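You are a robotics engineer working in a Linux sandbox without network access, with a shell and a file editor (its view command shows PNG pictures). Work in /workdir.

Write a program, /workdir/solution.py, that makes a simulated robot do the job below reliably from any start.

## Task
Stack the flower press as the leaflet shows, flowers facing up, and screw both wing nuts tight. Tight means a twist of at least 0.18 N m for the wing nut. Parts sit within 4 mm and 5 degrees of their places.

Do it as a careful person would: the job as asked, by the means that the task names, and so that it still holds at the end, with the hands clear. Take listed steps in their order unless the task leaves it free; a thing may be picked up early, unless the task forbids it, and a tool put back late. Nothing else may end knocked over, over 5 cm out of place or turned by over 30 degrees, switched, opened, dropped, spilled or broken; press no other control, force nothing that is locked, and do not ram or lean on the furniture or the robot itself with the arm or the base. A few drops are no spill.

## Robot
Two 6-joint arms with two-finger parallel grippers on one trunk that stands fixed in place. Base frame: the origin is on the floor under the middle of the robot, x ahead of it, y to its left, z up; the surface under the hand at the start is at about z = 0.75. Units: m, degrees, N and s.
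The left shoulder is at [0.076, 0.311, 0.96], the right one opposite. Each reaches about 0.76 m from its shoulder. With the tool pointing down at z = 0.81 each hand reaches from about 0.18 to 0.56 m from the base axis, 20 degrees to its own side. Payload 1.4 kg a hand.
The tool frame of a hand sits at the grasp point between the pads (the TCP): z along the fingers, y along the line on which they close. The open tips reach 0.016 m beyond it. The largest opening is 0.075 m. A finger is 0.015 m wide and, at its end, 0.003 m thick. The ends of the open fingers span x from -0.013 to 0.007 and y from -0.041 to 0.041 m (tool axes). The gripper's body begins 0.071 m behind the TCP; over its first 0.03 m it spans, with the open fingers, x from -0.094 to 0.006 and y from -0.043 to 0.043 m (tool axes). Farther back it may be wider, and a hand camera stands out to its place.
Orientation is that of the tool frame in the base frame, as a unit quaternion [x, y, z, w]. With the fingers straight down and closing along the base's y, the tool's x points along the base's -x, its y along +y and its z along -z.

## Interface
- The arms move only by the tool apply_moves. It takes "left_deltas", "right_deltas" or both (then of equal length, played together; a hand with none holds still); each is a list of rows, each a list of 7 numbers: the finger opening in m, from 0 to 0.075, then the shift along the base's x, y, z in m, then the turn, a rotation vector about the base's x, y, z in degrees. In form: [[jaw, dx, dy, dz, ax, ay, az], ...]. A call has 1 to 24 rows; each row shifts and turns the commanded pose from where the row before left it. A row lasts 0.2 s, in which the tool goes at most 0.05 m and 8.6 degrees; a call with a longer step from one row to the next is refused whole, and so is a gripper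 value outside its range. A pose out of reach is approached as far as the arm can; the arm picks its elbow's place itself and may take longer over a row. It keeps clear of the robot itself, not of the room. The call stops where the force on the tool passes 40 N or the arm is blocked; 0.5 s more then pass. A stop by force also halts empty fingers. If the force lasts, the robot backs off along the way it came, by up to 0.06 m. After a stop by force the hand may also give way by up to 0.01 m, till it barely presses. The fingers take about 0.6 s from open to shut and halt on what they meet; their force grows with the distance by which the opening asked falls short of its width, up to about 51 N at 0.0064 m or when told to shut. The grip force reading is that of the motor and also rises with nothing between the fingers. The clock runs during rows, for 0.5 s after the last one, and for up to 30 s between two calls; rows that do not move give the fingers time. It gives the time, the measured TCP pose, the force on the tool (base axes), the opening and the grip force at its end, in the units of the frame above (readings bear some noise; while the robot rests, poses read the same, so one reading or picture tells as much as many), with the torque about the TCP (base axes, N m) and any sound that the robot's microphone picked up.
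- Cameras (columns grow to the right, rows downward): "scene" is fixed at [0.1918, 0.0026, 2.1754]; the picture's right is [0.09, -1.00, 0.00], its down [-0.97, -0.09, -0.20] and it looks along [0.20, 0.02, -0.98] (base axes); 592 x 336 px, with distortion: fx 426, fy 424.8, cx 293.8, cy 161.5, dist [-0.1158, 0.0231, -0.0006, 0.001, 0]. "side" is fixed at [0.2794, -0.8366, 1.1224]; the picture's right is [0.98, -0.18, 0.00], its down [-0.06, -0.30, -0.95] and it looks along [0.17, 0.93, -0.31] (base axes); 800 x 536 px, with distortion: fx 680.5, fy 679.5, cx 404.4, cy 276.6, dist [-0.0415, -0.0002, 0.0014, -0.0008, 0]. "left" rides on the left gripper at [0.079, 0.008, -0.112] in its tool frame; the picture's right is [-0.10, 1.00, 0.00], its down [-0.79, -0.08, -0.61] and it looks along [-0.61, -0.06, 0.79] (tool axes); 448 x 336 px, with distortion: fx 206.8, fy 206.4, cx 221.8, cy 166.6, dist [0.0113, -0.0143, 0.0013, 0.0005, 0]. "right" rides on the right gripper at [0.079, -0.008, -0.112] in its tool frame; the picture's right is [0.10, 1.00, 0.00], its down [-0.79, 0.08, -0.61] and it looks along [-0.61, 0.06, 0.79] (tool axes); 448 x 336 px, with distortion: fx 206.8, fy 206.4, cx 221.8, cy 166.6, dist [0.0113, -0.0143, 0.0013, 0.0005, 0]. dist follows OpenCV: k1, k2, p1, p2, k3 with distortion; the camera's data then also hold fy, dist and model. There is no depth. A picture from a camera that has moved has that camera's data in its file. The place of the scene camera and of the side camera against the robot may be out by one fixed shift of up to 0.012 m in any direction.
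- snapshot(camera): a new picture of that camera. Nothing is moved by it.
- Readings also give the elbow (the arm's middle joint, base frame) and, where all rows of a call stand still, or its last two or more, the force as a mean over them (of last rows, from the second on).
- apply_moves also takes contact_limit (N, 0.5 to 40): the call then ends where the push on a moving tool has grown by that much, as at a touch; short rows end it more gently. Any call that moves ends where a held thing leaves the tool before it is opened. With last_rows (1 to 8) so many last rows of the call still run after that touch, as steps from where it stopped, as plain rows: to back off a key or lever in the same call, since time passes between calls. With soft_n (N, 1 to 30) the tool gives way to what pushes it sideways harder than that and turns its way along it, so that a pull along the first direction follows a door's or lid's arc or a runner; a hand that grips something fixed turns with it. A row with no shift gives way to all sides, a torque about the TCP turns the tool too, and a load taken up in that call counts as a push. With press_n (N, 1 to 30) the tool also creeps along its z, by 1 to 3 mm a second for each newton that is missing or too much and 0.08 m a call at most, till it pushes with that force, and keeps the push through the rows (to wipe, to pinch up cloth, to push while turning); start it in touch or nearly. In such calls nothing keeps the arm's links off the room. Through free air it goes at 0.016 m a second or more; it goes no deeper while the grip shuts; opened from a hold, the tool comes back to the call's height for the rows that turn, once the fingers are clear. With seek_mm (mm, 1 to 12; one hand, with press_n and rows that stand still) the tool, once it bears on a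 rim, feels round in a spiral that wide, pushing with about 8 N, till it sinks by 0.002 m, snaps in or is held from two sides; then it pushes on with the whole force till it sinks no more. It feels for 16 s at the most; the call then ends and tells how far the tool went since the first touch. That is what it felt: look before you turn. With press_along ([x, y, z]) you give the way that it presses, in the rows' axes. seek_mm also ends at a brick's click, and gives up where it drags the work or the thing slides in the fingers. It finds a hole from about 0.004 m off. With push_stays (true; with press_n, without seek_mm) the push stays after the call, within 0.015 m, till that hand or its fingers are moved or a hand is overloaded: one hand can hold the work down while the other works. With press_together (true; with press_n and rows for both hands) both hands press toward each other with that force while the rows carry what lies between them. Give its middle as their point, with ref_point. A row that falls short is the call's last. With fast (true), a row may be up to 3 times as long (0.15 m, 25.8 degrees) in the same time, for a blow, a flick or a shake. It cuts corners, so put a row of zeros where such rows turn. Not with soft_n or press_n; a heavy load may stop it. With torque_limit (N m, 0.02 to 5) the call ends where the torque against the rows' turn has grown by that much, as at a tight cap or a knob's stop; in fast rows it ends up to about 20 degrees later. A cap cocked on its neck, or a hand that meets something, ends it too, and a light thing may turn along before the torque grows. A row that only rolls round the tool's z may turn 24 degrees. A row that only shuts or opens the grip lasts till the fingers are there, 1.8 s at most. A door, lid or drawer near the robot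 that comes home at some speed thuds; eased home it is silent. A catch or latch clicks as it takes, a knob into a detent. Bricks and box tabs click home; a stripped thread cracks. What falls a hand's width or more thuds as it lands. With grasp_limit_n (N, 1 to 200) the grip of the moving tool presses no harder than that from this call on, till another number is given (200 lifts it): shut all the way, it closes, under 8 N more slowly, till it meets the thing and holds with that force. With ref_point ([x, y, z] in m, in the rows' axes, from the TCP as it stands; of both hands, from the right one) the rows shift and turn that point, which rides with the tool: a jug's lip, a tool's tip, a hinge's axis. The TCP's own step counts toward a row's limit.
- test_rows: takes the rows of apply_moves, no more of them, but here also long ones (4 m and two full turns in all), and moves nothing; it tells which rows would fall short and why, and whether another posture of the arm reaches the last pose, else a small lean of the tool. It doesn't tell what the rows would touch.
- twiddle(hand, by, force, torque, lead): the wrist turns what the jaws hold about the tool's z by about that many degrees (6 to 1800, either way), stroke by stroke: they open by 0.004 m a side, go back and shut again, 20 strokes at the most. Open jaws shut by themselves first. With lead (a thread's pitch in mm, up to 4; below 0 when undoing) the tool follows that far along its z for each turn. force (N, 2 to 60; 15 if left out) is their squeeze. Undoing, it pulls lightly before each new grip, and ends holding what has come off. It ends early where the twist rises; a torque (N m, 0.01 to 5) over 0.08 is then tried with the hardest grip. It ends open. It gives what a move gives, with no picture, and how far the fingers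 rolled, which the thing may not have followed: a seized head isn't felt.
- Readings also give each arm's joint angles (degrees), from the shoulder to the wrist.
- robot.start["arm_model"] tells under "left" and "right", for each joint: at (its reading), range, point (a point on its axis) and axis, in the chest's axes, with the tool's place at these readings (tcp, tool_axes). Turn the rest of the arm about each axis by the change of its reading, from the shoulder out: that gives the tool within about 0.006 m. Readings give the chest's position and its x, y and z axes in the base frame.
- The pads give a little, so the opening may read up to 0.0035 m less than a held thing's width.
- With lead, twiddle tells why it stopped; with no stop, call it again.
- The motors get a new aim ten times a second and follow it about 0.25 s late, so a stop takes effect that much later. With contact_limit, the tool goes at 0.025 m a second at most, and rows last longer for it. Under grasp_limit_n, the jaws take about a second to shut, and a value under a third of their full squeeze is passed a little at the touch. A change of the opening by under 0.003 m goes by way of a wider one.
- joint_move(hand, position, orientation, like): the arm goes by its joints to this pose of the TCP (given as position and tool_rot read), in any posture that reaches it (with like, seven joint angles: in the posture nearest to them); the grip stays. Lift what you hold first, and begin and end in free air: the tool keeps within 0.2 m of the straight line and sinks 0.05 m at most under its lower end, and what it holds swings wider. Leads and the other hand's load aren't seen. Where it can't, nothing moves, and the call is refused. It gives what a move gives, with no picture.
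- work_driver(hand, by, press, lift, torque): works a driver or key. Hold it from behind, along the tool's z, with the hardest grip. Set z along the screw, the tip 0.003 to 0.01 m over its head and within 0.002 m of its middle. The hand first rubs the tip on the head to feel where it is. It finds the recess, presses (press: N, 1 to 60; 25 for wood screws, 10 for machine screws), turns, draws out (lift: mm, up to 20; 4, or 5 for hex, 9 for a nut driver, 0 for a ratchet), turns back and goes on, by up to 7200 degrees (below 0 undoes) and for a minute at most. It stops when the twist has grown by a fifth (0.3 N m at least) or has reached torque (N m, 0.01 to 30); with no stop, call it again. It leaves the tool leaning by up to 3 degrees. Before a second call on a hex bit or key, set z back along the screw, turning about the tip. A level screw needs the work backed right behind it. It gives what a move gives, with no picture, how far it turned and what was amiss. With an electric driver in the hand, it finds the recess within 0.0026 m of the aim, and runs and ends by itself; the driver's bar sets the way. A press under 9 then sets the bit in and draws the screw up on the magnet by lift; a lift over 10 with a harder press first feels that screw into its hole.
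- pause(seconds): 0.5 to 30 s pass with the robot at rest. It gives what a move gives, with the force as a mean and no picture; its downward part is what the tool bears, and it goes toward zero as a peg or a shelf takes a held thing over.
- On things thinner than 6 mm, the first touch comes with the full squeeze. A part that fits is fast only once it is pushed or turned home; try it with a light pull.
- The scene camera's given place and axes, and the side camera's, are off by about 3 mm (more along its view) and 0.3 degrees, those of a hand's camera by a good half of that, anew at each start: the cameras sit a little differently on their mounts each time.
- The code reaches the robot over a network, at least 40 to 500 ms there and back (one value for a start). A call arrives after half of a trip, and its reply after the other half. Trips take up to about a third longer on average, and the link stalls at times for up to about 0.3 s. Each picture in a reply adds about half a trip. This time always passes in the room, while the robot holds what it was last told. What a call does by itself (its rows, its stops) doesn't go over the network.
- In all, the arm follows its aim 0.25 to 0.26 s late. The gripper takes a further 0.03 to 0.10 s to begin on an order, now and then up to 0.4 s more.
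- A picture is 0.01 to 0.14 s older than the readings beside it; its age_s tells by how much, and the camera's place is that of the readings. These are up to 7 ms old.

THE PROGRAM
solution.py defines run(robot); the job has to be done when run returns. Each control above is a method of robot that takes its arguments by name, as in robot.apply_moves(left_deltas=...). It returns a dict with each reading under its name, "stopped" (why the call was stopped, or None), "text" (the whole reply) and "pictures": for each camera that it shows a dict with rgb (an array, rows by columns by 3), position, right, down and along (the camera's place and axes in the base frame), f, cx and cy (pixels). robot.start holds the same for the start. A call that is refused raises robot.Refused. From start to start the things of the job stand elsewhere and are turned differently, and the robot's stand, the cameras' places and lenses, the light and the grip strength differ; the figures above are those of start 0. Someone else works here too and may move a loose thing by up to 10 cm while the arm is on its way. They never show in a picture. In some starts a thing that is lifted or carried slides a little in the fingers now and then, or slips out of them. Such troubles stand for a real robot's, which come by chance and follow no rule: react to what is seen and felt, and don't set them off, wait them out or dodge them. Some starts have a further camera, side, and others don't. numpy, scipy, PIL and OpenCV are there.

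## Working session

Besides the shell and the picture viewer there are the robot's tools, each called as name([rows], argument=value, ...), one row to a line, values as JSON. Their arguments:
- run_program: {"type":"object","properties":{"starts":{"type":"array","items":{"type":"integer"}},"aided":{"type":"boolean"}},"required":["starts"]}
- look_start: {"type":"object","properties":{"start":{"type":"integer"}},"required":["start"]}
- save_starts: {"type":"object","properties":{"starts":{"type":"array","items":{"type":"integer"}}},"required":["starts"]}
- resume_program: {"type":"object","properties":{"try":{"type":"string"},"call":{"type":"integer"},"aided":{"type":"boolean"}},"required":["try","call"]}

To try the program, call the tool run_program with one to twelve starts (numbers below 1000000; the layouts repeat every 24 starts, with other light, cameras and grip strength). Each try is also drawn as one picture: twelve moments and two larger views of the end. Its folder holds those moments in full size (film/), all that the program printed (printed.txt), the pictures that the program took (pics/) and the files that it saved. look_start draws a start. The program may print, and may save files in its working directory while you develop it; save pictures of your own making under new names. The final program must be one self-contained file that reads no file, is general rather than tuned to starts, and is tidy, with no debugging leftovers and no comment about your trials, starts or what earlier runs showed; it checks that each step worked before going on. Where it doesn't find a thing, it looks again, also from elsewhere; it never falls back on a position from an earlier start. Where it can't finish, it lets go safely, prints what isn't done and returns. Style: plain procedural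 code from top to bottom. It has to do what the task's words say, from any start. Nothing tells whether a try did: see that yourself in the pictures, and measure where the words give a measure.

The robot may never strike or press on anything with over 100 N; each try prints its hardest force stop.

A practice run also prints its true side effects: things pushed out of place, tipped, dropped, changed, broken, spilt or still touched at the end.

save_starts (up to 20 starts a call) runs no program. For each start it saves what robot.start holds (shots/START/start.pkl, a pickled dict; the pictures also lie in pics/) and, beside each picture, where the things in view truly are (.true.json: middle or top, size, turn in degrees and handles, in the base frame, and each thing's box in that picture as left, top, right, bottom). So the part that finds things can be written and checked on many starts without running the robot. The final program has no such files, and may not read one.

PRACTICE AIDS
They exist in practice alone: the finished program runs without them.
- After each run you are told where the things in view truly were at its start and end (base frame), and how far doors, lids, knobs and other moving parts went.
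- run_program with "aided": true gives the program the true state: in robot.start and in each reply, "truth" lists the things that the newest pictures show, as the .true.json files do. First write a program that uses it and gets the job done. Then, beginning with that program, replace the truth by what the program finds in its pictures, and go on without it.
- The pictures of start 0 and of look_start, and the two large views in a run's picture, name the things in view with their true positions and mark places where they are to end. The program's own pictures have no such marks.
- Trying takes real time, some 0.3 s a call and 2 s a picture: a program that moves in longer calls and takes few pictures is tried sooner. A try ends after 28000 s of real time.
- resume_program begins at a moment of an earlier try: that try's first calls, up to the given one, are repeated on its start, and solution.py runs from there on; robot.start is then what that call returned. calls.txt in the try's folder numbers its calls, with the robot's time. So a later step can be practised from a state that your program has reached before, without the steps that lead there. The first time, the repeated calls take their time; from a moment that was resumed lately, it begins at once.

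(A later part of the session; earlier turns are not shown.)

```bash
cd /workdir && cat src/25_table.py src/27_small.py src/30_calib.py
```

```text
def map_points(pixels):
    return np.asarray(pixels)[..., ::-1] * MAP_STEP + MAP_MIDDLE - np.array(MAP_SIZE) / 2


def map_grid():
    rows, columns = (round(size / MAP_STEP) + 1 for size in MAP_SIZE)
    x, y = np.moveaxis(map_points(np.dstack(np.meshgrid(np.arange(columns), np.arange(rows)))), -1, 0)
    return np.dstack([x, y, np.full(x.shape, TABLE)])


def disc(diameter):
    return cv2.getStructuringElement(cv2.MORPH_ELLIPSE, (int(diameter / MAP_STEP) | 1,) * 2)


def shade_and_tint(image):
    shade = np.log(image + 8)
    return shade.mean(-1), shade - shade.mean(-1, keepdims=True)


def oddness(image, ground):
    """How unlike its background each pixel is."""
    (shade, tint), (ground_shade, ground_tint) = shade_and_tint(image), shade_and_tint(ground)
    return np.hypot(shade - ground_shade, 3 * np.linalg.norm(tint - ground_tint, axis=-1))


def table_colour(view):
    """The map of a view, where it shows anything, and where that is of the table's colour."""
    image, valid = table_map(view, TABLE + 0.005)
    image = cv2.GaussianBlur(image, (0, 0), 1)
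    dark = light_and_dark(image, valid)[1]
    x, y, _ = np.moveaxis(map_grid(), -1, 0)
    tint = shade_and_tint(image)[1]
    usual = np.median(tint[dark & (np.abs(x - 0.52) < 0.16) & (np.abs(y) < 0.4)], axis=0)
    return image, valid, dark & (np.linalg.norm(tint - usual, axis=2) < 0.1)


def find_edges(view):
    """Note the table's near edge, and its left edge, where the wall stands."""
    _, valid, like_table = table_colour(view)
    labels, _ = ndimage.label(cv2.morphologyEx(like_table.astype(np.uint8), cv2.MORPH_OPEN, disc(0.016)))
    wide = (labels > 0) & (np.bincount(labels.ravel())[labels] * MAP_STEP ** 2 > 0.02)
    x, y, _ = np.moveaxis(map_grid(), -1, 0)
    across, along = np.abs(x - 0.56) < 0.18, (np.abs(y) > 0.15) & (np.abs(y + 0.06) < 0.36)
    state['wall'] = max(state['wall'], y[0, (wide & across).sum(0) > 0.35 * (valid & across).sum(0) + 10][-1])
    state['near_edge'] = x[(wide & along).sum(1) > 0.2 * (valid & along).sum(1) + 5, 0][0]


def odd_map(view):
    """How unlike bare table each place on the map looks; 1 where it is hidden or off the table."""
    image, valid, like_table = table_colour(view)
    weight = cv2.GaussianBlur(like_table.astype(np.float32), (0, 0), 10) + 1e-6
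    odd = oddness(image, cv2.GaussianBlur(image * like_table[..., None], (0, 0), 10) / weight[..., None])
    x, y, _ = np.moveaxis(map_grid(), -1, 0)
    odd[(weight < 0.05) | ~valid | (x < state['near_edge']) | (y > state['wall'] - 0.01)] = 1
    return np.minimum(odd, 1)


def footprint(part, margin):
    return depth_inside(part, map_grid()) > -margin


def bare_table(*views):
    """Where one of the views shows bare table and no wing nut is known to stand."""
    bare = np.any([odd_map(view) < 0.3 for view in views], axis=0)
    bare = cv2.morphologyEx(bare.astype(np.uint8), cv2.MORPH_CLOSE, disc(0.007)) > 0
    for nut in state['loose']['nut']:
        bare &= np.linalg.norm(map_grid() - nut['at'][:3, 3], axis=2) > 0.024
    return bare


def free_places(kind, bare, least):
    """Poses for a part on the bare table, and the gap that each leaves to other things."""
    room = cv2.distanceTransform(bare.astype(np.uint8), cv2.DIST_L2, 3) * MAP_STEP
    middles = map_grid()[::3, ::4][room[::3, ::4] > SIZE[kind][1] / 2 + least]
    middles = middles[middles[:, 0] < 0.66] + [0, 0, SIZE[kind][2]]
    points = face_points({'kind': kind, 'at': np.eye(4)}, count=(15, 5))
    places, gaps = [], []
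    for yaw in range(0, 180, 6):
        gap = sample(room, map_pixels(middles[:, None] + apply(turn(yaw), points)), cv2.BORDER_CONSTANT).min(1)
        poses = np.tile(turn(yaw), ((gap > least).sum(), 1, 1))
        poses[:, :3, 3] = middles[gap > least]
        places.append(poses)
        gaps.append(gap[gap > least])
    return np.concatenate(places), np.concatenate(gaps)


# ---------------------------------------------------------------- seeing washers and wing nuts

def circle(radius, z=0.0, count=24):
    angles = np.arange(count) * 2 * np.pi / count
    return np.c_[radius * np.cos(angles), radius * np.sin(angles), np.full(count, z)]


def solids(kind):
    """The convex bodies of a washer or a wing nut; z counts from the top of the ring."""
    radius, _, height = RINGS[kind]
    wing = np.array([(x, y, z) for x, z in WING for y in (-0.00125, 0.00125)])
    return [np.r_[circle(radius), circle(radius, -height)]] + ([wing, wing * [-1, 1, 1]] if kind == 'nut' else [])


def on_level(view, point, z):
    """Where the camera's ray through a point meets a height."""
    eye = view['at'][:3, 3]
    return eye + (point - eye) * (z - eye[2]) / (point[2] - eye[2])


def peaks_of(scores, least, apart):
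    peaks = np.argwhere((scores > least) & (scores == cv2.dilate(scores, np.ones((apart, apart)))))
    return sorted(peaks, key=lambda peak: -scores[tuple(peak)])


def ring_scores(view, kind, frame, size, step):
    """How well the edges round each place on a frame's xy plane follow the two circles of a ring."""
    margin = round(0.014 / step)
    image, valid = from_above(view, frame, np.array(size) + 2 * margin * step, step)
    shade, tint = shade_and_tint(image)
    colour = cv2.GaussianBlur(np.dstack([shade, 2 * tint]), (0, 0), 0.0004 / step)
    slope = (np.gradient(colour, axis=0) + 1j * np.gradient(colour, axis=1)) * 0.001 / step
    power = cv2.GaussianBlur((np.abs(slope) ** 2).sum(-1), (0, 0), 0.001 / step)
    field = (slope ** 2).sum(-1) * valid / (power + 0.04 ** 2)
    x, y = np.mgrid[-margin:margin + 1, -margin:margin + 1] * step
    outer, inner = (np.exp(-((np.hypot(x, y) - radius) / max(step, 0.0005)) ** 2) for radius in RINGS[kind][:2])
    kernel = np.exp(2j * np.arctan2(y, x)) * (0.65 * outer / outer.sum() + 0.35 * inner / inner.sum())
    scores = cv2.filter2D(field.real, -1, kernel.real) + cv2.filter2D(field.imag, -1, kernel.imag)
    return scores[margin:-margin, margin:-margin]


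def ring_near(view, kind, frame, reach):
    """The likeliest ring near the origin of a frame, on its xy plane."""
    step = 0.00025
    scores = ring_scores(view, kind, frame, (2 * reach, 2 * reach), step)
    cell = np.array(np.unravel_index(scores.argmax(), scores.shape))
    return {'kind': kind, 'at': frame @ shift(*cell * step - reach), 'fit': scores.max()}


def find_washers(view, frame, size):
    step = 0.001
    scores = ring_scores(view, 'washer', frame, size, step)
    return [ring_near(view, 'washer', frame @ shift(*peak * step - np.array(size) / 2), 0.002)
            for peak in peaks_of(scores, 0.3, 19)[:8]]


def brass(view):
    """The view as one channel that is high for brass, and low for grey, for red and for the orange of wood."""
    red, green, blue = np.moveaxis(np.log(view['image'] + 8), -1, 0)
    return {**view, 'image': green - blue - 1.1 * (red - green)}


def nut_silhouette(eye, yaw, step, size):
    """What an eye sees of a wing nut at the origin, laid on the xy plane."""
    image = np.zeros((round(size / step) + 1,) * 2, np.uint8)
    for body in solids('nut'):
        body = apply(turn(yaw), body)
        flat = eye[:2] + (body[:, :2] - eye[:2]) * eye[2] / (eye[2] - body[:, 2:])
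        cv2.fillConvexPoly(image, cv2.convexHull(((flat[:, ::-1] + size / 2) / step * 16).astype(np.int32)), 255, shift=4)
    return cv2.GaussianBlur(image.astype(np.float32), (0, 0), np.linalg.norm(eye) / 200 / step)


def nut_near(view, frame, reach, step=0.0005):
    """The likeliest wing nut near the origin of a frame, with the top of its boss on the xy plane."""
    size = 0.044
    image, valid = from_above(brass(view), frame, (size + 2 * reach,) * 2, step)
    image = np.clip(image - float(np.percentile([0, *image[valid]], 65)), 0, 0.3)
    eye = apply(inverse(frame), view['at'][:3, 3])
    scores = np.array([cv2.matchTemplate(image, nut_silhouette(eye, yaw, step, size), cv2.TM_CCOEFF_NORMED)
                       for yaw in range(0, 180, 6)])
    yaw, *cell = np.unravel_index(scores.argmax(), scores.shape)
    return {'kind': 'nut', 'at': frame @ shift(*np.array(cell) * step - reach) @ turn(6 * yaw), 'fit': scores.max()}


def find_nuts(view, frame, size):
    step = 0.002
    image, valid = from_above(brass(view), frame, size, step)
    image = cv2.GaussianBlur(image, (0, 0), 2)
    xx, yy, xy = (cv2.Sobel(image, -1, *order) for order in ((2, 0), (0, 2), (1, 1)))
    blobs = (-(xx + yy) / 2 - np.hypot((xx - yy) / 2, xy)) * cv2.erode(valid.astype(np.uint8), np.ones((9, 9)))
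    return [nut_near(view, frame @ shift(*peak * step - np.array(size) / 2), 0.008)
            for peak in peaks_of(blobs, 0.05, 15)[:12]]


def round_on_wood(view, point, radius, reach):
    """The middle of a grey or dark disc on wood near a point, told by its rim on the camera's side, and its fit."""
    red, _, blue = np.moveaxis(np.log(view['image'] + 8), -1, 0)
    rim = circle(1, count=48)
    rim = rim[rim @ (view['at'][:3, 3] - point) > -0.2 * distance(view['at'], shift(*point))]
    for step, span in ((0.0005, reach), (0.000125, 0.0005)):
        steps = np.arange(-span, span + step / 2, step)
        middles = point + [(x, y, 0) for x in steps for y in steps]
        inside, outside = (project(view, middles[:, None] + rim * (radius + gap)) for gap in (-0.0007, 0.0007))
        contrasts = np.tanh((sample(2 * red - blue, outside) - sample(2 * red - blue, inside)) / 0.7)
        fits = np.where(seen(view, inside) & seen(view, outside), contrasts, 0.1).mean(1)
        point = middles[fits.argmax()]
    return point, fits.max()
# ---------------------------------------------------------------- calibration

def sighting(hand, point, heading, pitch, stand_off):
    """The tool pose from which the camera has a point in the free part of its picture."""
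    tool = hang(heading, pitch)
    tool[:3, 3] = point - apply(tool @ state['mount'][hand], np.array([0, -0.38, 0.92]) * stand_off)
    return tool


def viewpoint(hand, point, heading, pitch, stand_off):
    """A sighting with a heading that counts from the arm's direction, as nearly as the arm reaches it."""
    polar = to_polar(hand, sighting(hand, point, azimuth_of(hand, shift(*point)) + heading, pitch, stand_off))
    polar[2:4] = max(polar[2], TABLE + 0.08), np.clip(polar[3], -100, 100)
    pose = within_reach(hand, from_polar(hand, polar), 15)
    return shift(y=min(wall_gap(pose) - 0.02, 0)) @ pose


def adjust(sightings, parts, guess):
    """Fit the errors of both arms and the scene camera, and the parts' places, to all sightings."""
    count = len(ERROR_SPREAD)
    spreads = np.concatenate([ERROR_SPREAD, ERROR_SPREAD, spread(9, 0.35), [0.3]]
                             + [spread([20, 20, 0.2], [0.03, 0.03, 5])] * len(parts)
                             + [spread(0.6, 0.1)] * len(sightings))
    own = {'left': np.arange(count), 'right': np.arange(count) + count, 'scene': np.arange(7) + 2 * count}
    first_part = 2 * count + 7
    x = np.r_[guess, np.zeros(len(spreads) - len(guess))]

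    def camera_pose(view, values):
        hand, errors = view['camera'], values[:-6]
        if hand not in SIDE:
            return view['given'] @ twist(errors[:6]) @ twist(values[-6:])
        return camera_on(hand, true_pose(hand, view['reading'], errors), errors) @ twist(values[-6:])

    for rounds in range(3):
        normal, pull = np.diag(spreads ** -2.0), -x / spreads ** 2
        for number, (view, fits) in enumerate(sightings):
            columns = np.r_[own[view['camera']], first_part + 6 * (len(parts) + number) + np.arange(6)]
            camera = camera_pose(view, x[columns])
            if rounds == 0:
                view['slopes'] = np.array([untwist(inverse(camera) @ camera_pose(view, x[columns] + step)) / 1e-5
                                           for step in np.eye(len(columns)) * 1e-5]).T
            for index, fit in fits.items():
                part_columns = first_part + 6 * index + np.arange(6)
                relative = inverse(camera) @ parts[index]['at'] @ twist(x[part_columns])
                slopes, ones, misses = fit['equations'][:, :6], fit['equations'][:, 6], fit['equations'][:, 7]
                misses = misses - slopes @ untwist(inverse(fit['at']) @ view['at'] @ relative)
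                misses -= ones * (x[columns[-7]] - view['bloom'])
                rows = np.zeros((len(misses), len(x)))
                rows[:, columns] = -slopes @ adjoint(inverse(relative)) @ view['slopes']
                rows[:, part_columns], rows[:, columns[-7]] = slopes, ones
                fresh = rounds == 0 and number == len(sightings) - 1
                weight = 1 if fresh else 1 / (1 + misses @ misses / (ones @ ones))
                normal += weight * rows.T @ rows
                pull += weight * rows.T @ misses
        x += np.linalg.solve(normal, pull)
    for hand in SIDE:
        state['errors'][hand] = x[own[hand]]
        state['shift'][hand] = arm_shift(hand, x[own[hand]])
    state['scene_twist'] = x[own['scene'][:6]]
    return x, [{**part, 'at': part['at'] @ twist(x[first_part + 6 * i:][:6])} for i, part in enumerate(parts)]


def sight_parts(view, parts, covers):
    """Each part's own fit in a view whose place is unsure."""
    near = {i: part for i, part in enumerate(parts) if seen(view, project(view, face_points(part))).mean() > 0.2}
    best = {}
    for freedom in (spread(4, 1.2), spread(8, 3), spread(16, 2), spread(12, 4)):
        if len(best) >= 0.6 * len(near):
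            break
        correction = search(view, near.values(), view['tool'], freedom)
        bare = without(view, *(apply(correction, body) for body in covers))
        fits = {i: refine(bare, {**part, 'at': correction @ part['at']}, spread(3, 1.2)) for i, part in near.items()}
        best = max(best, {i: fit for i, fit in fits.items() if sound(fit)}, key=len)
    return best


def calibrate(scene, parts):
    """The joints read some degrees off: learn by how much, from pictures of the parts that lie flat."""
    flat = [part for part in parts if part['kind'] != 'board' and not part['covered']]
    covers = [corners(part, 0.008) for part in parts if part['kind'] == 'board']
    sightings = [(scene, dict(enumerate(flat)))]
    guess, placed = adjust(sightings, flat, [])
    base = next(part for part in flat if part['kind'] == 'base')['at'][:3, 3]
    for hand in SIDE:
        own = sorted((part['at'] for part in flat if part['kind'] != 'base' and part['at'][1, 3] * SIDE[hand] > 0),
                     key=lambda pose: radius_of(hand, pose))
        own = [pose[:3, 3] for pose in own] or [base]
        near, middle, far = own[0], np.mean(own, axis=0), own[-1]
        good = 0
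        for point, heading, pitch, stand_off in [
                (middle, 0, 10, 0.33), (near, 85, 0, 0.28), (near, 70, 25, 0.2), (far, 0, 30, 0.24), (near, 0, 0, 0.2),
                (near, -75, 20, 0.2), (middle, -85, 0, 0.28), (base, -45, 10, 0.27), (base, 0, 28, 0.22),
                (base, 45, 10, 0.25)]:
            travel(hand, viewpoint(hand, point, heading * SIDE[hand], pitch, stand_off), settle=3)
            view = take_view(hand)
            fits = sight_parts(view, placed, covers)
            if fits:
                sightings.append((view, fits))
                guess, placed = adjust(sightings, flat, guess)
                good += 1
        park(hand)
        if good < 6:
            raise Trouble(f'the {hand} camera sees too little of the parts')
```

```bash
cd /workdir && cat src/40_handle.py src/45_arrange.py
```

```text
# ---------------------------------------------------------------- handling flat parts

def survey():
    """With both arms out of the way, look over the whole table."""
    for hand in SIDE:
        park(hand)
    view = take_view('scene')
    return view, find_parts(view)


def sweep_views(stand_off):
    """Views from the hands' cameras that cover the table, each taken when it is asked for."""
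    for spots, hand in itertools.product((SWEEP[:4], SWEEP[4:]), SIDE):
        for azimuth, radius, pitch in spots:
            park(PARTNER[hand])
            point = shoulder(hand) * [1, 1, 0] + turn(azimuth * SIDE[hand])[:3, 0] * radius + [0, 0, TABLE]
            travel(hand, viewpoint(hand, point, 0, pitch, stand_off), height=0.88, jaw=OPEN)
            yield take_view(hand)


def view_of(pose, stand_off):
    """A view of a place from the nearer hand, from another side at each retry."""
    hand = min(SIDE, key=lambda hand: radius_of(hand, pose))
    park(PARTNER[hand])
    pitch = 10 + 100 * max(radius_of(hand, pose) - 0.5, 0)
    heading = (0, 30, -30)[state['retry'] % 3]
    travel(hand, viewpoint(hand, pose[:3, 3], heading, pitch, stand_off), height=0.88, jaw=OPEN)
    return take_view(hand)


def off_the_press(parts):
    return [part for part in parts if part['kind'] != 'base' and overlap(part, base_part()) < 0.5]


def loose_parts(kind):
    """The flat parts beside the press. If the scene camera shows none of a kind, the hands go and look for one."""
    parts = off_the_press(survey()[1])
    if any(part['kind'] == kind for part in parts):
        return parts
    for view in sweep_views(0.33):
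        for hint in off_the_press(find_parts(view)):
            if not any(overlap(hint, part) > 0.5 for part in parts):
                parts += [part for part in find_parts(view_of(hint['at'], 0.26)) if overlap(part, hint) > 0.5]
            if any(part['kind'] == kind for part in parts):
                return parts
    raise Trouble(f'no {kind} is to be seen')


def stack_height():
    return sum(SIZE[kind][2] for kind in state['stack'])


def base_part():
    return {'kind': 'base', 'at': state['base']}


def clear_of_press(poses, balls=HAND_BALLS):
    """Whether balls on the hand stay off the stack, the bolts and their nuts, for an array of tool poses."""
    local = (inverse(state['base']) @ poses)[..., None, :3, :]
    x, y, z = np.moveaxis((local[..., :3] @ balls[:, :3, None])[..., 0] + local[..., 3], -1, 0)
    boxes = [(np.abs(x) - 0.11, np.abs(y) - 0.04, z + 0.006), (np.abs(x) - 0.11, np.abs(y) - 0.03, z - stack_height() + 0.006)]
    for side in (1, -1):
        size = 0.017 if side in state['nuts'] else 0.006
        boxes.append((np.abs(x - side * BOLT_X) - size, np.abs(y) - size, z - BOLT_HEIGHT - size))
    return (np.linalg.norm(np.maximum(boxes, 0), axis=1) > balls[:, 3]).all((0, -1))


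def grip_on(end, pitch, roll):
    """A tool pose in a flat part's frame: the fingers beside it, near the end that is under the camera."""
    depth = 0.0072 + 0.00012 * abs(roll) - 0.004 * abs(np.sin(np.radians(pitch)))
    return turn(end) @ shift(GRIP_X, 0, -depth) @ hang(0, pitch, roll) @ shift(z=-TIP)


def grip_choices(rolls=(0, 4, -4, 8, -8), pitches=(0, 10, -10, 20, 30)):
    """The grips on a flat part, and what speaks against each."""
    choices = list(itertools.product((0, 180), pitches, rolls))
    return (np.array([grip_on(*choice) for choice in choices]),
            np.array([0.12 * abs(pitch) + 0.8 * abs(roll) for _, pitch, roll in choices]))


def comfort(hand, poses, rise):
    """How well a hand reaches poses and the way above them: 0 at best, very low where it does not."""
    margin = np.minimum(ease(hand, poses), ease(hand, shift(z=rise) @ poses))
    return np.where(margin > 0, np.minimum(margin, 14) - 14, -1000)


def look_at(hand, part, freedom):
    """Fit a part in a new picture of a hand's camera; None if it is not there."""
    view = take_view(hand)
    fit = refine(view, part, freedom)
    for widen in (1, 2):
        if not sound(fit):
            correction = search(view, [part], part['at'], freedom * widen)
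            fit = refine(view, {**part, 'at': correction @ part['at']}, freedom)
    return fit if sound(fit, 0.65) else None


def press_at(view, base):
    """The base and its stack as one part, with those of their edges that stand out in a view."""
    if not state['stack']:
        return {'kind': 'base', 'at': base}
    layers, rows = [('base', np.eye(4)), (state['stack'][-1], state['top'])], []
    for (kind, place), (other, other_place) in itertools.permutations(layers):
        points, normals, sides = outline(kind, holes=False)
        points = apply(place, points)
        beside = without(view, corners({'kind': other, 'at': base @ other_place}), margin=1)
        keep = seen(beside, project(view, apply(base, points + 0.002 * normals)))
        rows.append((points[keep], normals[keep], sides[keep]))
    if not any(len(points) for points, _, _ in rows):
        raise Trouble('the press is not in view')
    return {'kind': 'base', 'at': base, 'outline': tuple(np.concatenate(column) for column in zip(*rows))}


def end_support(view, base):
    """How many of the parallel edges at the press's ends show where a pose of the base puts them."""
    layers = [('base', base), ('base', base @ shift(z=-SIZE['base'][2]))]
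    layers += [(kind, base @ state['top']) for kind in state['stack'][-1:]]
    support = 0
    for kind, pose in layers:
        points, normals, sides = outline(kind, holes=False)
        misses, _, visible = measure_edges(view, pose, (points[sides < 2], normals[sides < 2], sides[sides < 2]), 0, 2)
        support += (np.abs(misses) < 1.3).sum() / max(visible.sum(), 10)
    return support


def see_base(view, guess, *hidden, just_seen=False):
    """The base's pose in a hand's view, apart from what hides it.

    If it was just seen from about here, its long sides are enough: its end may lie in the hand's shadow.
    """
    view = without(view, *hidden, margin=2)
    if just_seen:
        fit = refine(view, press_at(view, guess), spread([1.5, 3, 2.5], [0.5, 0.5, 1]), (4, 2.5, 2.5, 2))
        if np.any(fit['sides'][2:4] > 0.7) and fit['fit'] > 0.4 and distance(fit['at'], guess) < 0.005:
            return fit['at']
    for widen in (0, 1, 2):
        if widen:
            guess = search(view, [press_at(view, guess)], guess,
                           spread([6 * widen, 6 * widen, 2], [0.3, 0.3, 3 * widen])) @ guess
        fits = [refine(view, press_at(view, guess @ shift(x)), spread([4, 4, 2.5], [0.5, 0.5, 1.5]))
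                for x in (0, 0.005, -0.005)]
        fit = max(fits, key=lambda fit: 2 * fit['fit'] + end_support(view, fit['at']) - 30 * distance(fit['at'], guess))
        if fit['fit'] > 0.75 - 0.07 * widen and not np.any(np.fmax(fit['sides'][0:4:2], fit['sides'][1:4:2]) < 0.5):
            return fit['at']
    raise Trouble('the base is not where it was seen')


def inspect(hand, part, grip):
    """From above the place of a grip, find just where a part lies."""
    for rise, back in ((0.07, 0.0), (0.12, 0.03)):
        hover = shift(z=rise) @ part['at'] @ grip @ shift(x=back)
        travel(hand, within_reach(hand, hover), jaw=OPEN)
        fit = look_at(hand, part, spread([5, 5, 6], [6, 4, 2]))
        if fit:
            return fit
    raise Trouble(f"the {part['kind']} is not where it was seen")


def close_on(hand, goal, opening):
    """Come down round a thing with open fingers and shut them. Gives the width of what they hold."""
    goal = shift(z=max(TABLE - 0.001 - apply(goal, (0.004, 0, TIP))[2], 0)) @ goal
    move(hand, raised(hand, goal, 0.024), jaw=opening, speed=0.12, settle=1)
    trim(hand, raised(hand, goal, 0.019), 0.002)
    steer(hand, shift(z=0.001) @ goal)
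    trim(hand, goal, 0.002)
    return set_jaw(hand, 0.0)


def grasp(hand, kind, goal, opening):
    if not WIDTHS[kind][0] < close_on(hand, goal, opening) < WIDTHS[kind][1]:
        raise Trouble(f'the fingers missed the {kind}')


def touch_down(hand, touch):
    """Feel down to a pose at which the tool must touch something, and learn from that how far it is below its camera."""
    move(hand, raised(hand, touch, 0.024), speed=0.12, settle=1)
    trim(hand, raised(hand, touch, 0.02), 0.002)
    for step in (0.014, *[0.006] * 6):
        before = tool_at(hand)[2, 3]
        move(hand, shift(z=-step) @ aim_of(hand), speed=0.06, settle=1)
        if before - tool_at(hand)[2, 3] < 0.0025:
            break
    excess = tool_at(hand)[2, 3] - touch[2, 3]
    if abs(state['excess'][hand] + excess) > 0.011:
        raise Trouble('the fingers do not touch at the height they should')
    state['excess'][hand] += excess
    errors = state['errors'][hand].copy()
    errors[12] -= excess
    errors[13:16] += excess * camera_on(hand, touch)[2, :3]
    state['errors'][hand], state['shift'][hand] = errors, arm_shift(hand, errors)


def rise(hand, by, jaw=None):
    move(hand, raised(hand, aim_of(hand), by), speed=0.1, jaw=jaw, settle=1)


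def held_fit(view):
    """Find where the flat part sits in the fingers; if it has slid, its near hole tells how far."""
    held = state['held']
    if width_of(view['camera']) < 0.045:
        raise Trouble(f"the {held['kind']} slipped out of the fingers")
    pose, freedom = view['tool'] @ held['at'], spread([1.5, 0.6, 1], [1, 1.5, 0.6])
    fit = refine(view, {'kind': held['kind'], 'at': pose}, freedom, (3, 2, 2), GRIP_X)
    if not (fit['sides'][4] > 0.6 and fit['fit'] > 0.7):
        for slide, droop in itertools.product(np.linspace(-0.015, 0.015, 11), np.radians([0, 5, 10, 16])):
            start = pose @ shift(GRIP_X) @ spin(1, droop) @ shift(slide - GRIP_X)
            other = refine(view, {**fit, 'at': start}, freedom, (3, 2), GRIP_X)
            if other['sides'][4] > 0.7 and other['fit'] > fit['fit'] + 0.1 - 0.3 * (fit['sides'][4] < 0.15):
                fit = other
    if fit['fit'] < 0.45:
        raise Trouble(f"the {held['kind']} is not seen in the fingers")
    held['at'] = inverse(view['tool']) @ fit['at']
    return fit


def pick_up(hand, part, grip):
    """Take a flat part. In the hand, its x points away from the camera."""
    end = turn(0 if grip[0, 0] < 0 else 180)
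    grasp(hand, 'plate', part['at'] @ grip, 0.07)
    state['held'] = {'kind': part['kind'], 'hand': hand, 'from': part['at'] @ end,
                     'at': inverse(tool_at(hand)) @ part['at'] @ end}
    state['held']['at'][1, 3] = (inverse(grip) @ end)[1, 3]
    rise(hand, 0.05)
    held_fit(take_view(hand))


def let_go(hand, opening=0.07):
    set_jaw(hand, opening)
    state['held'] = None
    rise(hand, 0.06)


def put_down(hand, place):
    """Lay the held part at a place."""
    goal = place @ inverse(state['held']['at'])
    travel(hand, raised(hand, goal, 0.03), speed=0.15)
    if state['held']['kind'] in RINGS:
        touch_down(hand, goal)
        move(hand, tool_at(hand), speed=0.05)
    else:
        trim(hand, raised(hand, goal, 0.02), 0.003)
        steer(hand, goal, speed=0.05)
    let_go(hand, min(width_of(hand) + 0.015, OPEN))


def drag(hand, part, way):
    """Pull a flat part along with the tips of the shut fingers, leaning as far as the reach needs."""
    start = shift(*part['at'][:3, 3])
    leans = itertools.product((25, 35, 42, 48, 54), (80, -80))
    poses = [start @ hang(azimuth_of(hand, start) + side, 0, -np.sign(side) * lean) @ shift(z=-TIP) for lean, side in leans]
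    poses = np.array([[pose, shift(*way) @ pose] for pose in poses])
    scores = (comfort(hand, poses, 0.02) - 1000 * ~clear_of_press(poses)).min(1) - 0.1 * np.arange(len(poses))
    if scores.max() < -100:
        raise Trouble(f"the {part['kind']} is out of reach")
    touch = poses[scores.argmax(), 0]
    travel(hand, raised(hand, touch, 0.03), jaw=0.0)
    trim(hand, raised(hand, touch, 0.012), 0.003)
    pressed = shift(z=-0.013) @ nudge(aim_of(hand), touch, tool_at(hand))
    move(hand, pressed, speed=0.05, settle=1)
    pressed[2, 3] = min(pressed[2, 3], touch[2, 3] - 0.010)
    follow(hand, [shift(*way * t) @ pressed for t in np.linspace(0, 1, int(np.linalg.norm(way) / 0.006) + 2)])
    for _ in range(2):
        left = (touch[:2, 3] + way - tool_at(hand)[:2, 3]) @ way / (way @ way)
        move(hand, shift(*way * max(left, 0)) @ aim_of(hand), speed=0.04, settle=1)
    move(hand, shift(z=0.05) @ tool_at(hand), speed=0.1)
# ---------------------------------------------------------------- making room to work

def bolt_tip(base, side):
    return base @ shift(side * BOLT_X, 0, BOLT_HEIGHT)


def facing_away(hand, bases):
    """Poses of the base, turned so that the bolt at -x is on this hand's side."""
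    return np.where(bases[..., 1:2, :1] * SIDE[hand] < 0, bases, bases @ turn(180))


def locate_base(hand):
    """Look at the base from above with a hand's camera."""
    travel(hand, viewpoint(hand, state['base'][:3, 3], (0, 40, -40)[state['retry'] % 3], 15, 0.23), height=0.88)
    state['base'] = level(see_base(take_view(hand), state['base']), BASE_TOP)


def work_costs(bases):
    """What speaks against each place for the base: both hands lay plates on it, and either turns each nut."""
    grips, strains = grip_choices(rolls=(0,), pitches=(0, 10, 20, 30))
    near = grips[:, 0, 3] < 0
    cost = sum((2 * strains[near] - comfort(hand, facing_away(hand, bases)[:, None] @ grips[near], 0.06)).min(1)
               for hand in SIDE) + 200 * np.maximum(np.abs(bases[:, 0, 0]) - 0.45, 0)
    for side in (1, -1):
        tips = bolt_tip(bases, side)[:, :2, 3]
        radius = np.min([np.linalg.norm(tips - (state['shift'][hand][:2, 3] + shoulder(hand)[:2]), axis=1)
                         for hand in SIDE], axis=0)
        cost += 250 * np.maximum(radius - 0.45, 0) + 1000 * np.maximum(radius - 0.52, 0) + 500 * np.maximum(0.3 - radius, 0)
    return cost


def plan_carry(goal):
    """The best way to carry the base by a bolt: its score, the hand, the grip and the pose to reach."""
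    height = stack_height() + 0.004
    options = []
    for hand, side in itertools.product(SIDE, (1, -1)):
        heading = azimuth_of(hand, bolt_tip(state['base'], side)) - yaw_of(state['base'])
        leans = list(itertools.product(range(-75, 76, 15), (0, 15, 28, 38, 45)))
        grips = np.array([shift(side * BOLT_X, 0, height + 0.0004 * max(pitch - 30, 0)) @ hang(heading + sway, pitch)
                          @ shift(z=-TIP) for sway, pitch in leans])
        first = comfort(hand, state['base'] @ grips, 0.03) - [0.1 * pitch + 0.01 * abs(sway) for sway, pitch in leans]
        for end in (goal, goal @ turn(180)):
            scores = first + comfort(hand, end @ grips, 0.05) - 0.06 * abs(wrap(yaw_of(end) - yaw_of(state['base'])))
            options.append((scores.max(), hand, grips[scores.argmax()], end))
    return max(options, key=lambda option: option[0])


def choose_work_place(bare):
    """The place for the base that suits the work best, and what speaks against it."""
    places, gaps = free_places('base', bare, 0.011)
    middle = (places[:, 0, 3] < 0.6) & (np.abs(places[:, 1, 3]) < 0.25)
    places, gaps = places[middle], gaps[middle]
    turned = np.abs(wrap(np.degrees(np.arctan2(places[:, 1, 0], places[:, 0, 0])) - yaw_of(state['base']), 180))
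    costs = (work_costs(places) + 300 * np.maximum(0.03 - gaps, 0) + 0.03 * turned
             + 15 * np.linalg.norm(places[:, :2, 3] - state['base'][:2, 3], axis=1))
    for index in np.argsort(costs)[:200:5]:
        if plan_carry(places[index])[0] > -100:
            return places[index], costs[index]
    raise Trouble('there is no place for the base that both hands reach')


def carry_base(goal):
    """Lift the base by one of its bolts, over whatever stands in the way, and set it down at a goal."""
    _, hand, grip, end = plan_carry(goal)
    travel(hand, raised(hand, state['base'] @ grip, 0.075), height=0.88, jaw=OPEN)
    state['base'] = level(see_base(take_view(hand), state['base']), BASE_TOP)
    grasp(hand, 'bolt', state['base'] @ grip, 0.04)
    grip = inverse(state['base']) @ tool_at(hand)
    state['held'] = {'kind': 'base', 'hand': hand}
    rise(hand, 0.06)
    move(hand, raised(hand, end @ grip, 0.06), speed=0.08, settle=2)
    for height in (0.025, 0.018, 0.0):
        steer(hand, shift(z=height) @ end @ grip, speed=0.04)
    trim(hand, end @ grip, 0.003)
    state['base'] = level(tool_at(hand) @ inverse(grip), BASE_TOP)
    move(hand, shift(z=-0.002) @ tool_at(hand), speed=0.05)
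    let_go(hand, 0.04)
    locate_base(hand)


def pull_closer(hand, part, others):
    """Drag a part across its length toward the arm, as far as it is needed and the way is free."""
    across = part['at'][:2, 1] * np.sign(part['at'][:2, 1] @ (shoulder(hand)[:2] - part['at'][:2, 3]))
    way = 0.0
    while way < 0.3:
        moved = {**part, 'at': shift(*across * (way + 0.005)) @ part['at']}
        if radius_of(hand, moved['at']) < 0.44 or any(overlap(moved, other, 0.022) > 0 for other in others):
            break
        way += 0.005
    if way > 0.01:
        drag(hand, part, across * way)
    return way > 0.01


def clear_board(board, bare):
    """Take the board off the blotters and lay it on the bare table."""
    hand = 'right' if board['at'][1, 3] < 0.1 else 'left'
    travel(hand, viewpoint(hand, board['at'][:3, 3], 0, 20, 0.22), jaw=OPEN)
    board = look_at(hand, board, spread([6, 6, 8], [8, 5, 2])) or board
    places, gaps = free_places('board', bare, 0.016)
    costs = 300 * np.maximum(0.035 - gaps, 0) + 20 * np.abs(places[:, 1, 3] + 0.45)
    order = np.argsort(costs)[:1500]
    places, costs = np.r_[places[order], places[order] @ turn(180)], np.tile(costs[order], 2)
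    grips, strains = grip_choices(rolls=(0, 5, -5, 10, -10))
    first = comfort(hand, board['at'] @ grips, 0.02) - strains + 100 * ((board['at'] @ grips)[:, 2, 3] - TABLE)
    first -= 1000 * ~clear_of_press(board['at'] @ grips)
    if first.max() < -100:
        drag(hand, board, 0.06 * (shoulder(hand)[:2] - board['at'][:2, 3]) / radius_of(hand, board['at']))
        return
    scores = first + comfort(hand, places[:, None] @ grips, 0.03) - costs[:, None]
    place, grip = np.unravel_index(scores.argmax(), scores.shape)
    if scores.max() < -100:
        raise Trouble('there is no free place for the board')
    pick_up(hand, inspect(hand, board, grips[grip]), grips[grip])
    put_down(hand, places[place] @ turn(0 if grips[grip][0, 0] < 0 else 180))
```

```bash
cd /workdir && cat src/50_stack.py src/60_fasten.py
```

```text
# ---------------------------------------------------------------- putting a hole over a bolt

def next_aim(misses, clearance):
    """The likeliest place for a hole to drop on its bolt, given the measured places where it did not."""
    grid = np.stack(np.meshgrid(*[np.linspace(-0.004, 0.004, 33)] * 2), -1)
    odds = 1 / (1 + (grid ** 2).sum(-1) / 0.0012 ** 2) ** 2
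    for miss in misses:
        odds *= 1 - 0.7 * np.exp(-(((grid - miss) ** 2).sum(-1) / clearance ** 2) ** 2)
    return grid.reshape(-1, 2)[ndimage.gaussian_filter(odds, 3).argmax()]


def peck(hand, low, stroke):
    """Go up, round and straight down to a pose. On the same way, friction leaves about the same error."""
    high = shift(z=stroke) @ low
    aside = shift(*turn(azimuth_of(hand, low))[:2, :2] @ (-0.005, 0.005))
    move(hand, shift(z=high[2, 3] - aim_of(hand)[2, 3]) @ aim_of(hand), aside @ high, high, low, speed=0.06, settle=1)


def find_bolt(hand, gap_now, clearance, depth, sink):
    """Peck at a bolt until the held thing's hole sinks over it, by up to depth.

    gap_now() measures the way from the bolt's tip to the hole. The first peck ends in the air.
    """
    centred = shift(*-gap_now()) @ aim_of(hand)
    peck(hand, shift(z=0.006) @ centred, 0.016)
    centred = shift(*-gap_now()) @ aim_of(hand)
    misses = []
    for attempt in range(20):
        aim = next_aim(misses, clearance)
        peck(hand, shift(*aim, -depth) @ centred, depth + 0.012)
        gap = gap_now()
        if gap[2] < -sink and np.linalg.norm(gap[:2]) < 0.004:
            return
        misses.append(gap[:2])
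        centred = shift(*(aim - gap[:2]) * max(0.3, 1 / (attempt + 1.4))) @ centred
    raise Trouble(f"the {state['held']['kind']} does not go on the bolt")


# ---------------------------------------------------------------- stacking

def watch_far_bolt(hand):
    """Bring a hand's camera to look in along the base at the far bolt; gives the base as it sees it."""
    tip = bolt_tip(state['base'], 1)
    leans = list(itertools.product(range(-70, 71, 10), (-45, -35)))
    poses = np.array([sighting(hand, tip[:3, 3], yaw_of(tip) + aside, pitch, 0.21) for aside, pitch in leans])
    scores = comfort(hand, poses, 0.02) - [0.2 * (abs(aside) + pitch) for aside, pitch in leans]
    travel(hand, within_reach(hand, poses[scores.argmax()]), height=0.9, jaw=OPEN)
    return see_base(take_view(hand), state['base'])


def held_over_base(hand):
    """The held part's pose on the base, as its own hand's camera sees the near ends of both."""
    view = take_view(hand)
    part = held_fit(view)
    state['base'] = see_base(view, level(state['base'], BASE_TOP), corners(part, 0.001))
    return inverse(state['base']) @ part['at']


def seen_from_far_end(hand, kind, pose):
    """Make a part's pose on the base exact at the far end, with the watching hand's camera."""
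    view = take_view(hand)
    part = {'kind': kind, 'at': state['watched'] @ pose}
    state['watched'] = see_base(view, state['watched'], *([corners(part, 0.003)] if state['held'] else []))
    part['at'] = state['watched'] @ pose
    freedom = spread([0.4, 0.5, 1.5], [1.5, 2, 1])
    starts = [part['at'] @ shift(-BOLT_X) @ spin(1, -tilt) @ turn(yaw) @ shift(BOLT_X)
              for tilt in np.radians([0, 3, -3, 7, 11]) for yaw in (0, 1.5, -1.5)]
    fits = [refine(view, {**part, 'at': start}, freedom, (4, 2.5, 2), -BOLT_X) for start in starts]
    fit = max(fits, key=lambda fit: np.nansum(fit['sides'] * [1, 0, 0.5, 0.5, 1]))
    if not np.any(fit['sides'][[0, 4]] > 0.55):
        raise Trouble(f'the far end of the {kind} is not seen')
    return inverse(state['watched']) @ fit['at']


def hole_gaps(kind, pose):
    """The ways from the near and the far bolt's tip to the holes in a part's underside."""
    return np.array([apply(pose, (x, 0, -SIZE[kind][2])) - (x, 0, BOLT_HEIGHT) for x in (-BOLT_X, BOLT_X)])


def hole_pose(kind, height, tilt=3.5):
    """A part's pose on the base with its near hole at a height over the bolt's tip and its far end raised."""
    return shift(-BOLT_X, 0, BOLT_HEIGHT + height) @ spin(1, -np.radians(tilt)) @ shift(BOLT_X, 0, SIZE[kind][2])


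def lay_on_bolts(hand):
    """Thread the held part on the near bolt, then on the far one, and let it down."""
    kind, watcher = state['held']['kind'], PARTNER[hand]

    def measure():
        return seen_from_far_end(watcher, kind, held_over_base(hand))

    def corrected(pose, wanted):
        goal = state['base'] @ wanted @ inverse(state['base'] @ pose) @ tool_at(hand)
        return nudge(aim_of(hand), goal, tool_at(hand))

    state['watched'] = watch_far_bolt(watcher)
    beside = shift(y=-0.085 * SIDE[hand]) @ hole_pose(kind, 0.03)
    travel(hand, state['base'] @ beside @ inverse(state['held']['at']), 0.85, speed=0.15)
    held_fit(take_view(hand))
    move(hand, corrected(held_over_base(hand), hole_pose(kind, 0.022)), speed=0.1, settle=1)
    move(hand, corrected(measure(), hole_pose(kind, 0.014)), speed=0.08, settle=1)
    find_bolt(hand, lambda: state['base'][:3, :3] @ hole_gaps(kind, held_over_base(hand))[0], 0.001, 0.007, 0.0025)

    pose = measure()
    for attempt in range(10):
        if hole_gaps(kind, pose)[1, 2] < -0.0045:
            break
        if attempt:
            move(hand, shift(z=0.016) @ aim_of(hand), speed=0.05, settle=1)
            pose = measure()
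        if hole_gaps(kind, pose)[0, 2] > -0.001:
            raise Trouble(f'the {kind} came off the near bolt')
        move(hand, corrected(pose, hole_pose(kind, hole_gaps(kind, pose)[0, 2])), speed=0.04)
        for _ in range(3):
            move(hand, shift(z=-0.02 - hole_gaps(kind, pose)[0, 2]) @ aim_of(hand), speed=0.04, settle=1)
            pose = measure()
            if np.any(hole_gaps(kind, pose)[:, 2] < (-0.0175, -0.0045)):
                break
    else:
        raise Trouble(f'the {kind} does not go on the far bolt')

    lowest = stack_height() - BOLT_HEIGHT + max(0.0095 - SIZE[kind][2], 0.001)
    move(hand, corrected(pose, hole_pose(kind, min(lowest, hole_gaps(kind, pose)[0, 2]), tilt=1)), speed=0.04, settle=1)
    let_go(hand)
    state['stack'].append(kind)
    state['top'], state['placer'] = shift(z=stack_height()), (hand, aim_of(hand))


def pat_down():
    """Pat both ends of the stack with the shut fingers."""
    for hand in SIDE:
        park(PARTNER[hand])
        spot = facing_away(hand, state['base']) @ shift(-0.06, 0, stack_height())
        poses = np.array([spot @ hang(heading, 15) @ shift(z=-TIP) for heading in range(-90, 91, 15)])
        pose = poses[comfort(hand, poses, 0.05).argmax()]
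        travel(hand, raised(hand, pose, 0.05), jaw=0.0)
        move(hand, shift(z=-0.008) @ pose, raised(hand, pose, 0.06), speed=0.05)


def check_top():
    """Make sure from both ends that the top part lies flat and square on the stack, and note just where."""
    (hand, above), kind, seat = state['placer'], state['stack'][-1], shift(z=stack_height())
    if state['retry']:
        pat_down()
        state['watched'] = watch_far_bolt(PARTNER[hand])
        travel(hand, raised(hand, above, 0.015 * state['retry']), jaw=OPEN)
    view = take_view(hand)
    base = see_base(view, level(state['base'], BASE_TOP))
    state['base'] = level(base, BASE_TOP)
    near = refine(view, {'kind': kind, 'at': base @ seat}, spread([1.5, 1, 0.5], [0.2, 0.2, 0.4]), (3, 2, 2))
    far = hole_gaps(kind, seen_from_far_end(PARTNER[hand], kind, seat))[1] - hole_gaps(kind, seat)[1]
    if not np.any(near['sides'][[1, 4]] > 0.4) or np.abs(far[:2]).max() > 0.004 or far[2] > 0.012:
        raise Trouble(f'the {kind} does not lie flat on the stack')
    offsets = np.clip([(hole_gaps(kind, inverse(base) @ near['at']) - hole_gaps(kind, seat))[0], far], -0.001, 0.001)
    state['top'] = seat @ shift(*offsets.mean(0)[:2]) @ spin(2, (offsets[1, 1] - offsets[0, 1]) / (2 * BOLT_X))


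def plan_transfer(hand, part):
    """The best grip for taking a part to the bolts: its score, the grip, and the base turned to match."""
    grips, strains = grip_choices()
    ends = np.array([turn(0 if grip[0, 0] < 0 else 180) for grip in grips])
    first = comfort(hand, part['at'] @ grips, 0.015) - strains - 1000 * ~clear_of_press(part['at'] @ grips)
    base = facing_away(hand, state['base'])
    scores = first + 1.5 * comfort(hand, base @ shift(z=stack_height() + 0.01) @ ends @ grips, 0.05)
    return scores.max(), grips[scores.argmax()], base


def stack_part(kind):
    """Find the nearest part of a kind, pull it into reach if need be, and put it on the bolts."""
    if state['retry'] and not state['stack']:
        place_base()
    for _ in range(4):
        parts = loose_parts(kind)
        choices = [(hand, part) for hand in SIDE for part in parts if part['kind'] == kind]
        hand, part = min(choices, key=lambda choice: radius_of(choice[0], choice[1]['at']))
        score, grip, base = plan_transfer(hand, part)
        if score > -9 or radius_of(hand, part['at']) < 0.47 or not pull_closer(
                hand, part, [base_part(), *(other for other in parts if other is not part)]):
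            break
    if score < -100:
        raise Trouble(f'the {kind} is out of reach')
    state['base'] = base
    pick_up(hand, inspect(hand, part, grip), grip)
    lay_on_bolts(hand)


# ---------------------------------------------------------------- handling washers and wing nuts

def ground_under(view, point):
    """The heights on which a small thing may lie that is seen on the ray through a point."""
    for part in ({'kind': 'board', 'at': state['base'] @ shift(z=stack_height())}, base_part()):
        top = part['at'][2, 3]
        if depth_inside(part, on_level(view, point, top + 0.004)) > -0.002:
            return [top]
    return [TABLE, REST_PLATE, REST_TOP]


def nut_at(view, point, reach):
    """The likeliest wing nut that stands near the ray through a point."""
    return nut_near(view, shift(*on_level(view, point, ground_under(view, point)[0] + RINGS['nut'][2])), reach)


def washer_at(view, point, reach):
    """The likeliest washer near the ray through a point, x across its rest. Its size tells how high it lies."""
    rings = [ring_near(view, 'washer', shift(*on_level(view, point, ground + RINGS['washer'][2])), reach)
             for ground in ground_under(view, point)]
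    washer = max(rings, key=lambda ring: ring['fit'])
    on_rails = washer['at'][2, 3] > REST_TOP
    return {**washer, 'at': washer['at'] @ turn(rest_direction(view, washer) + 90 * (on_rails or state['retry'] % 2))}


def rest_direction(view, washer):
    """The yaw from a washer along its rest, which is reddish."""
    red, _, blue = np.moveaxis(np.log(view['image'] + 8), -1, 0)
    inside = [(x, y, 0) for x in np.linspace(-0.015, 0.067, 12) for y in (-0.014, 0.014)]
    outside = [(x, y, 0) for x in np.linspace(-0.015, 0.067, 12) for y in (-0.024, 0.024)]
    frames = [level(washer['at'], TABLE + 0.005) @ turn(yaw) for yaw in range(0, 360, 4)]
    inner, outer = (sample(red - blue, project(view, np.array([apply(frame, points) for frame in frames])))
                    for points in (inside, outside))
    return 4 * (np.minimum(inner, 0.6).mean(1) - 0.5 * np.minimum(outer, 0.6).mean(1)).argmax()


def small_at(view, part, reach, least):
    """A washer or wing nut as a view shows it near its place; None if it fits less well than asked."""
    found = (nut_at if part['kind'] == 'nut' else washer_at)(view, part['at'][:3, 3], reach)
    return found if found['fit'] > least else None


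def look_closely(part):
    return small_at(view_of(part['at'], 0.19), part, 0.015, 0.8 - 0.02 * state['retry'])


def is_new(part):
    known = [other['at'] for other in state['loose'][part['kind']]] + [bolt_tip(state['base'], side) for side in (1, -1)]
    return min(distance(part['at'], pose) for pose in known) > 0.016


def spot_small(view, kind):
    """Where a view seems to show washers or wing nuts, on the table or on the press."""
    finder, height = find_nuts if kind == 'nut' else find_washers, RINGS[kind][2]
    parts = finder(view, shift(0.52, 0, height + (TABLE if kind == 'nut' else REST_TOP)), (0.66, 1.2))
    if state['stack']:
        parts += finder(view, state['base'] @ shift(z=stack_height() + height), (0.24, 0.09))
    return [part for part in parts if part['fit'] > 0.78 - 0.02 * state['retry']]


def sweep(kind, count):
    """Go over the table with the hands' cameras until so many loose washers or wing nuts are known."""
    for view in itertools.chain(sweep_views(0.27), sweep_views(0.22)):
        for part in spot_small(view, kind):
            part = is_new(part) and look_closely(part)
            if part and is_new(part):
                state['loose'][kind].append(part)
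        if len(state['loose'][kind]) >= count:
            return


def look_for(kind, hand):
    """The loose washer or wing nut nearest to an arm, freshly seen."""
    known = state['loose'][kind]
    for _ in range(4):
        if not known:
            sweep(kind, 1)
        if not known:
            break
        known.sort(key=lambda part: -radius_of(hand, part['at']))
        part = look_closely(known.pop())
        if part:
            known.append(part)
            return part
    raise Trouble(f'no loose {kind} is to be seen')


def pinch(kind, heading, pitch):
    """The tool pose, in the frame of a washer or wing nut, that has its ring between the fingertips."""
    below = 0.0045 - 0.003 * np.sin(np.radians(pitch)) if kind == 'nut' else 0.0
    return shift(z=-below) @ hang(heading, pitch) @ shift(x=0.001, z=0.004 - TIP)


def pinch_scores(hand, part, pitch, sways):
    """The grips of one pitch on a small part, and how good each is."""
    grips = np.array([pinch(part['kind'], end + sway, pitch) for end in (0, 180) for sway in sways])
    poses = part['at'] @ grips
    clear = clear_of_press(poses) & clear_of_press(poses, FINGER_BALLS)
    return grips, comfort(hand, poses, 0.02) - 0.25 * np.abs(np.tile(sways, 2)) - 1000 * ~clear


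def held_ring(view):
    """Where the held washer or wing nut is in a view of its hand; it may have slid."""
    held = state['held']
    if width_of(view['camera']) < 0.004:
        raise Trouble(f"the {held['kind']} slipped out of the fingers")
    whole, frame = {**view, 'clear': np.ones_like(view['clear'])}, view['tool'] @ held['at']
    found = nut_near(view, frame, 0.005, 0.00025) if held['kind'] == 'nut' else ring_near(whole, 'washer', frame, 0.005)
    if found['fit'] < 0.45:
        raise Trouble(f"the {held['kind']} is not seen in the fingers")
    frame[:3, 3] = found['at'][:3, 3]
    held['at'] = inverse(view['tool']) @ frame
    return frame


def pick_small(hand, part, grip):
    """Take a washer or wing nut: feel for what it lies on, look once more and shut the fingers on its ring."""
    kind = part['kind']
    ground = part['at'][2, 3] - RINGS[kind][2]
    floor = REST_PLATE if abs(ground - REST_TOP) < 0.0005 else ground
    clearance = apply(part['at'] @ grip, (0.004, 0, TIP))[2] - floor
    opening = 0.03 + 0.012 * abs(grip[0, 1])

    def grip_pose(lift):
        return raised(hand, part['at'] @ grip, lift)

    def look_again():
        seen_now = small_at(take_view(hand), part, 0.012, 0.58)
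        if not seen_now or kind == 'nut' and abs(wrap(yaw_of(seen_now['at']) - yaw_of(part['at']), 180)) > 20:
            raise Trouble(f'the {kind} is not where it was seen')
        part['at'][:2, 3] = seen_now['at'][:2, 3]

    travel(hand, grip_pose(0.045), jaw=opening)
    look_again()
    touch_down(hand, grip_pose(-clearance))
    move(hand, grip_pose(0.035), speed=0.1, settle=2)
    look_again()
    grasp(hand, kind, grip_pose(max(-clearance, 0)), opening)
    state['loose'][kind][:] = [other for other in state['loose'][kind] if other is not part]
    state['held'] = {'kind': kind, 'hand': hand, 'from': part['at'], 'grip': tool_at(hand),
                     'at': inverse(tool_at(hand)) @ part['at'] @ shift(z=0.001 * (kind == 'washer'))}
    state['held']['at'][1, 3] = 0
    rise(hand, 0.05)


def see_tip(view, side, just_seen=False):
    """The tip of a bolt, told by the edges of the press; the hole or the washer at its foot shows if those were mistaken."""
    held, last = state['held'], bolt_tip(state['base'], side)
    tip = bolt_tip(see_base(view, level(state['base'], BASE_TOP)), side)
    tip[:3, 3] = on_level(view, tip[:3, 3], BASE_TOP + BOLT_HEIGHT)
    radius, _, height = (HOLE_RADIUS, 0, 0) if held and held['kind'] == 'washer' else RINGS['washer']
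    if held:
        view = without(view, *(apply(view['tool'] @ held['at'], body) for body in solids(held['kind'])), margin=2)
    foot, fit = round_on_wood(view, np.r_[tip[:2, 3], BASE_TOP + stack_height() + height], radius, 0.01)
    sure = shift(*foot) if fit > 0.33 else last if just_seen else tip
    if distance(sure, tip) > 0.0035:
        tip[:2, 3] = sure[:2, 3]
    state['base'] = level(tip @ shift(-side * BOLT_X), BASE_TOP)
    return tip[:3, 3]


def onto_bolt(hand, side, heading):
    """Bring the held washer or wing nut down over a bolt, with the hand at this heading."""
    held = state['held']
    thickness = RINGS[held['kind']][2]

    def gap_now(just_seen=True):
        view = take_view(hand)
        hole, tip = apply(held_ring(view), (0, 0, -thickness)), see_tip(view, side, just_seen)
        if (tool_at(hand) - aim_of(hand))[2, 3] > 0.009 and hole[2] > tip[2] + 0.001:
            seemed, hole = hole, on_level(view, hole, tip[2])
            held['at'] = inverse(view['tool']) @ shift(*hole - seemed) @ view['tool'] @ held['at']
        return hole - tip

    def on_tip():
        tool = turn(heading - yaw_of(held['grip'])) @ held['grip']
        tool[:3, 3] += bolt_tip(state['base'], side)[:3, 3] - apply(tool @ held['at'], (0, 0, -thickness))
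        return tool

    travel(hand, shift(z=0.03) @ on_tip(), speed=0.15)
    gap_now(just_seen=False)
    if held['kind'] == 'washer':
        lowest = min(apply(on_tip(), (0.004, 0, TIP))[2], BASE_TOP + BOLT_HEIGHT)
        touch = shift(*state['base'][:2, 0] * -0.032 * side, BASE_TOP + stack_height() - lowest) @ on_tip()
    else:
        touch = on_tip() @ shift(y=0.0045)
    touch_down(hand, touch)
    move(hand, shift(z=0.025) @ touch, shift(z=0.02) @ on_tip(), speed=0.1, settle=1)
    find_bolt(hand, gap_now, 0.0008, *((0.013, 0.0042) if held['kind'] == 'washer' else (0.011, 0.0013)))


def washer_is_on(view, side):
    seat = shift(*see_tip(view, side)[:2], BASE_TOP + stack_height() + RINGS['washer'][2])
    return ring_near(view, 'washer', seat, 0.002)['fit'] > 0.65


def put_on_washer(side):
    if state['retry'] and washer_is_on(view_of(bolt_tip(state['base'], side), 0.16), side):
        return
    tip, options = bolt_tip(state['base'], side), []
    washer = look_for('washer', 'left' if tip[1, 3] > 0 else 'right')
    for hand, pitch in itertools.product(SIDE, (0, 8, 16, 24, 32)):
        grips, scores = pinch_scores(hand, washer, pitch, (0, 12, -12, 24, -24))
        headings = azimuth_of(hand, tip) + np.arange(-90, 91, 10)
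        places = np.array([shift(*tip[:3, 3]) @ pinch('washer', heading, pitch) for heading in headings])
        there = comfort(hand, places, 0.03) - 0.03 * np.abs(wrap(headings - yaw_of(tip) - 90 - 90 * side))
        options.append((scores.max() + there.max() - 0.5 * pitch, hand, grips[scores.argmax()], headings[there.argmax()]))
    score, hand, grip, heading = max(options, key=lambda option: option[0])
    if score < -100:
        raise Trouble('the washer is out of reach')
    park(PARTNER[hand])
    pick_small(hand, washer, grip)
    onto_bolt(hand, side, heading)
    let_go(hand, 0.034)
    if not washer_is_on(take_view(hand), side):
        raise Trouble('the washer does not lie round the bolt')
```

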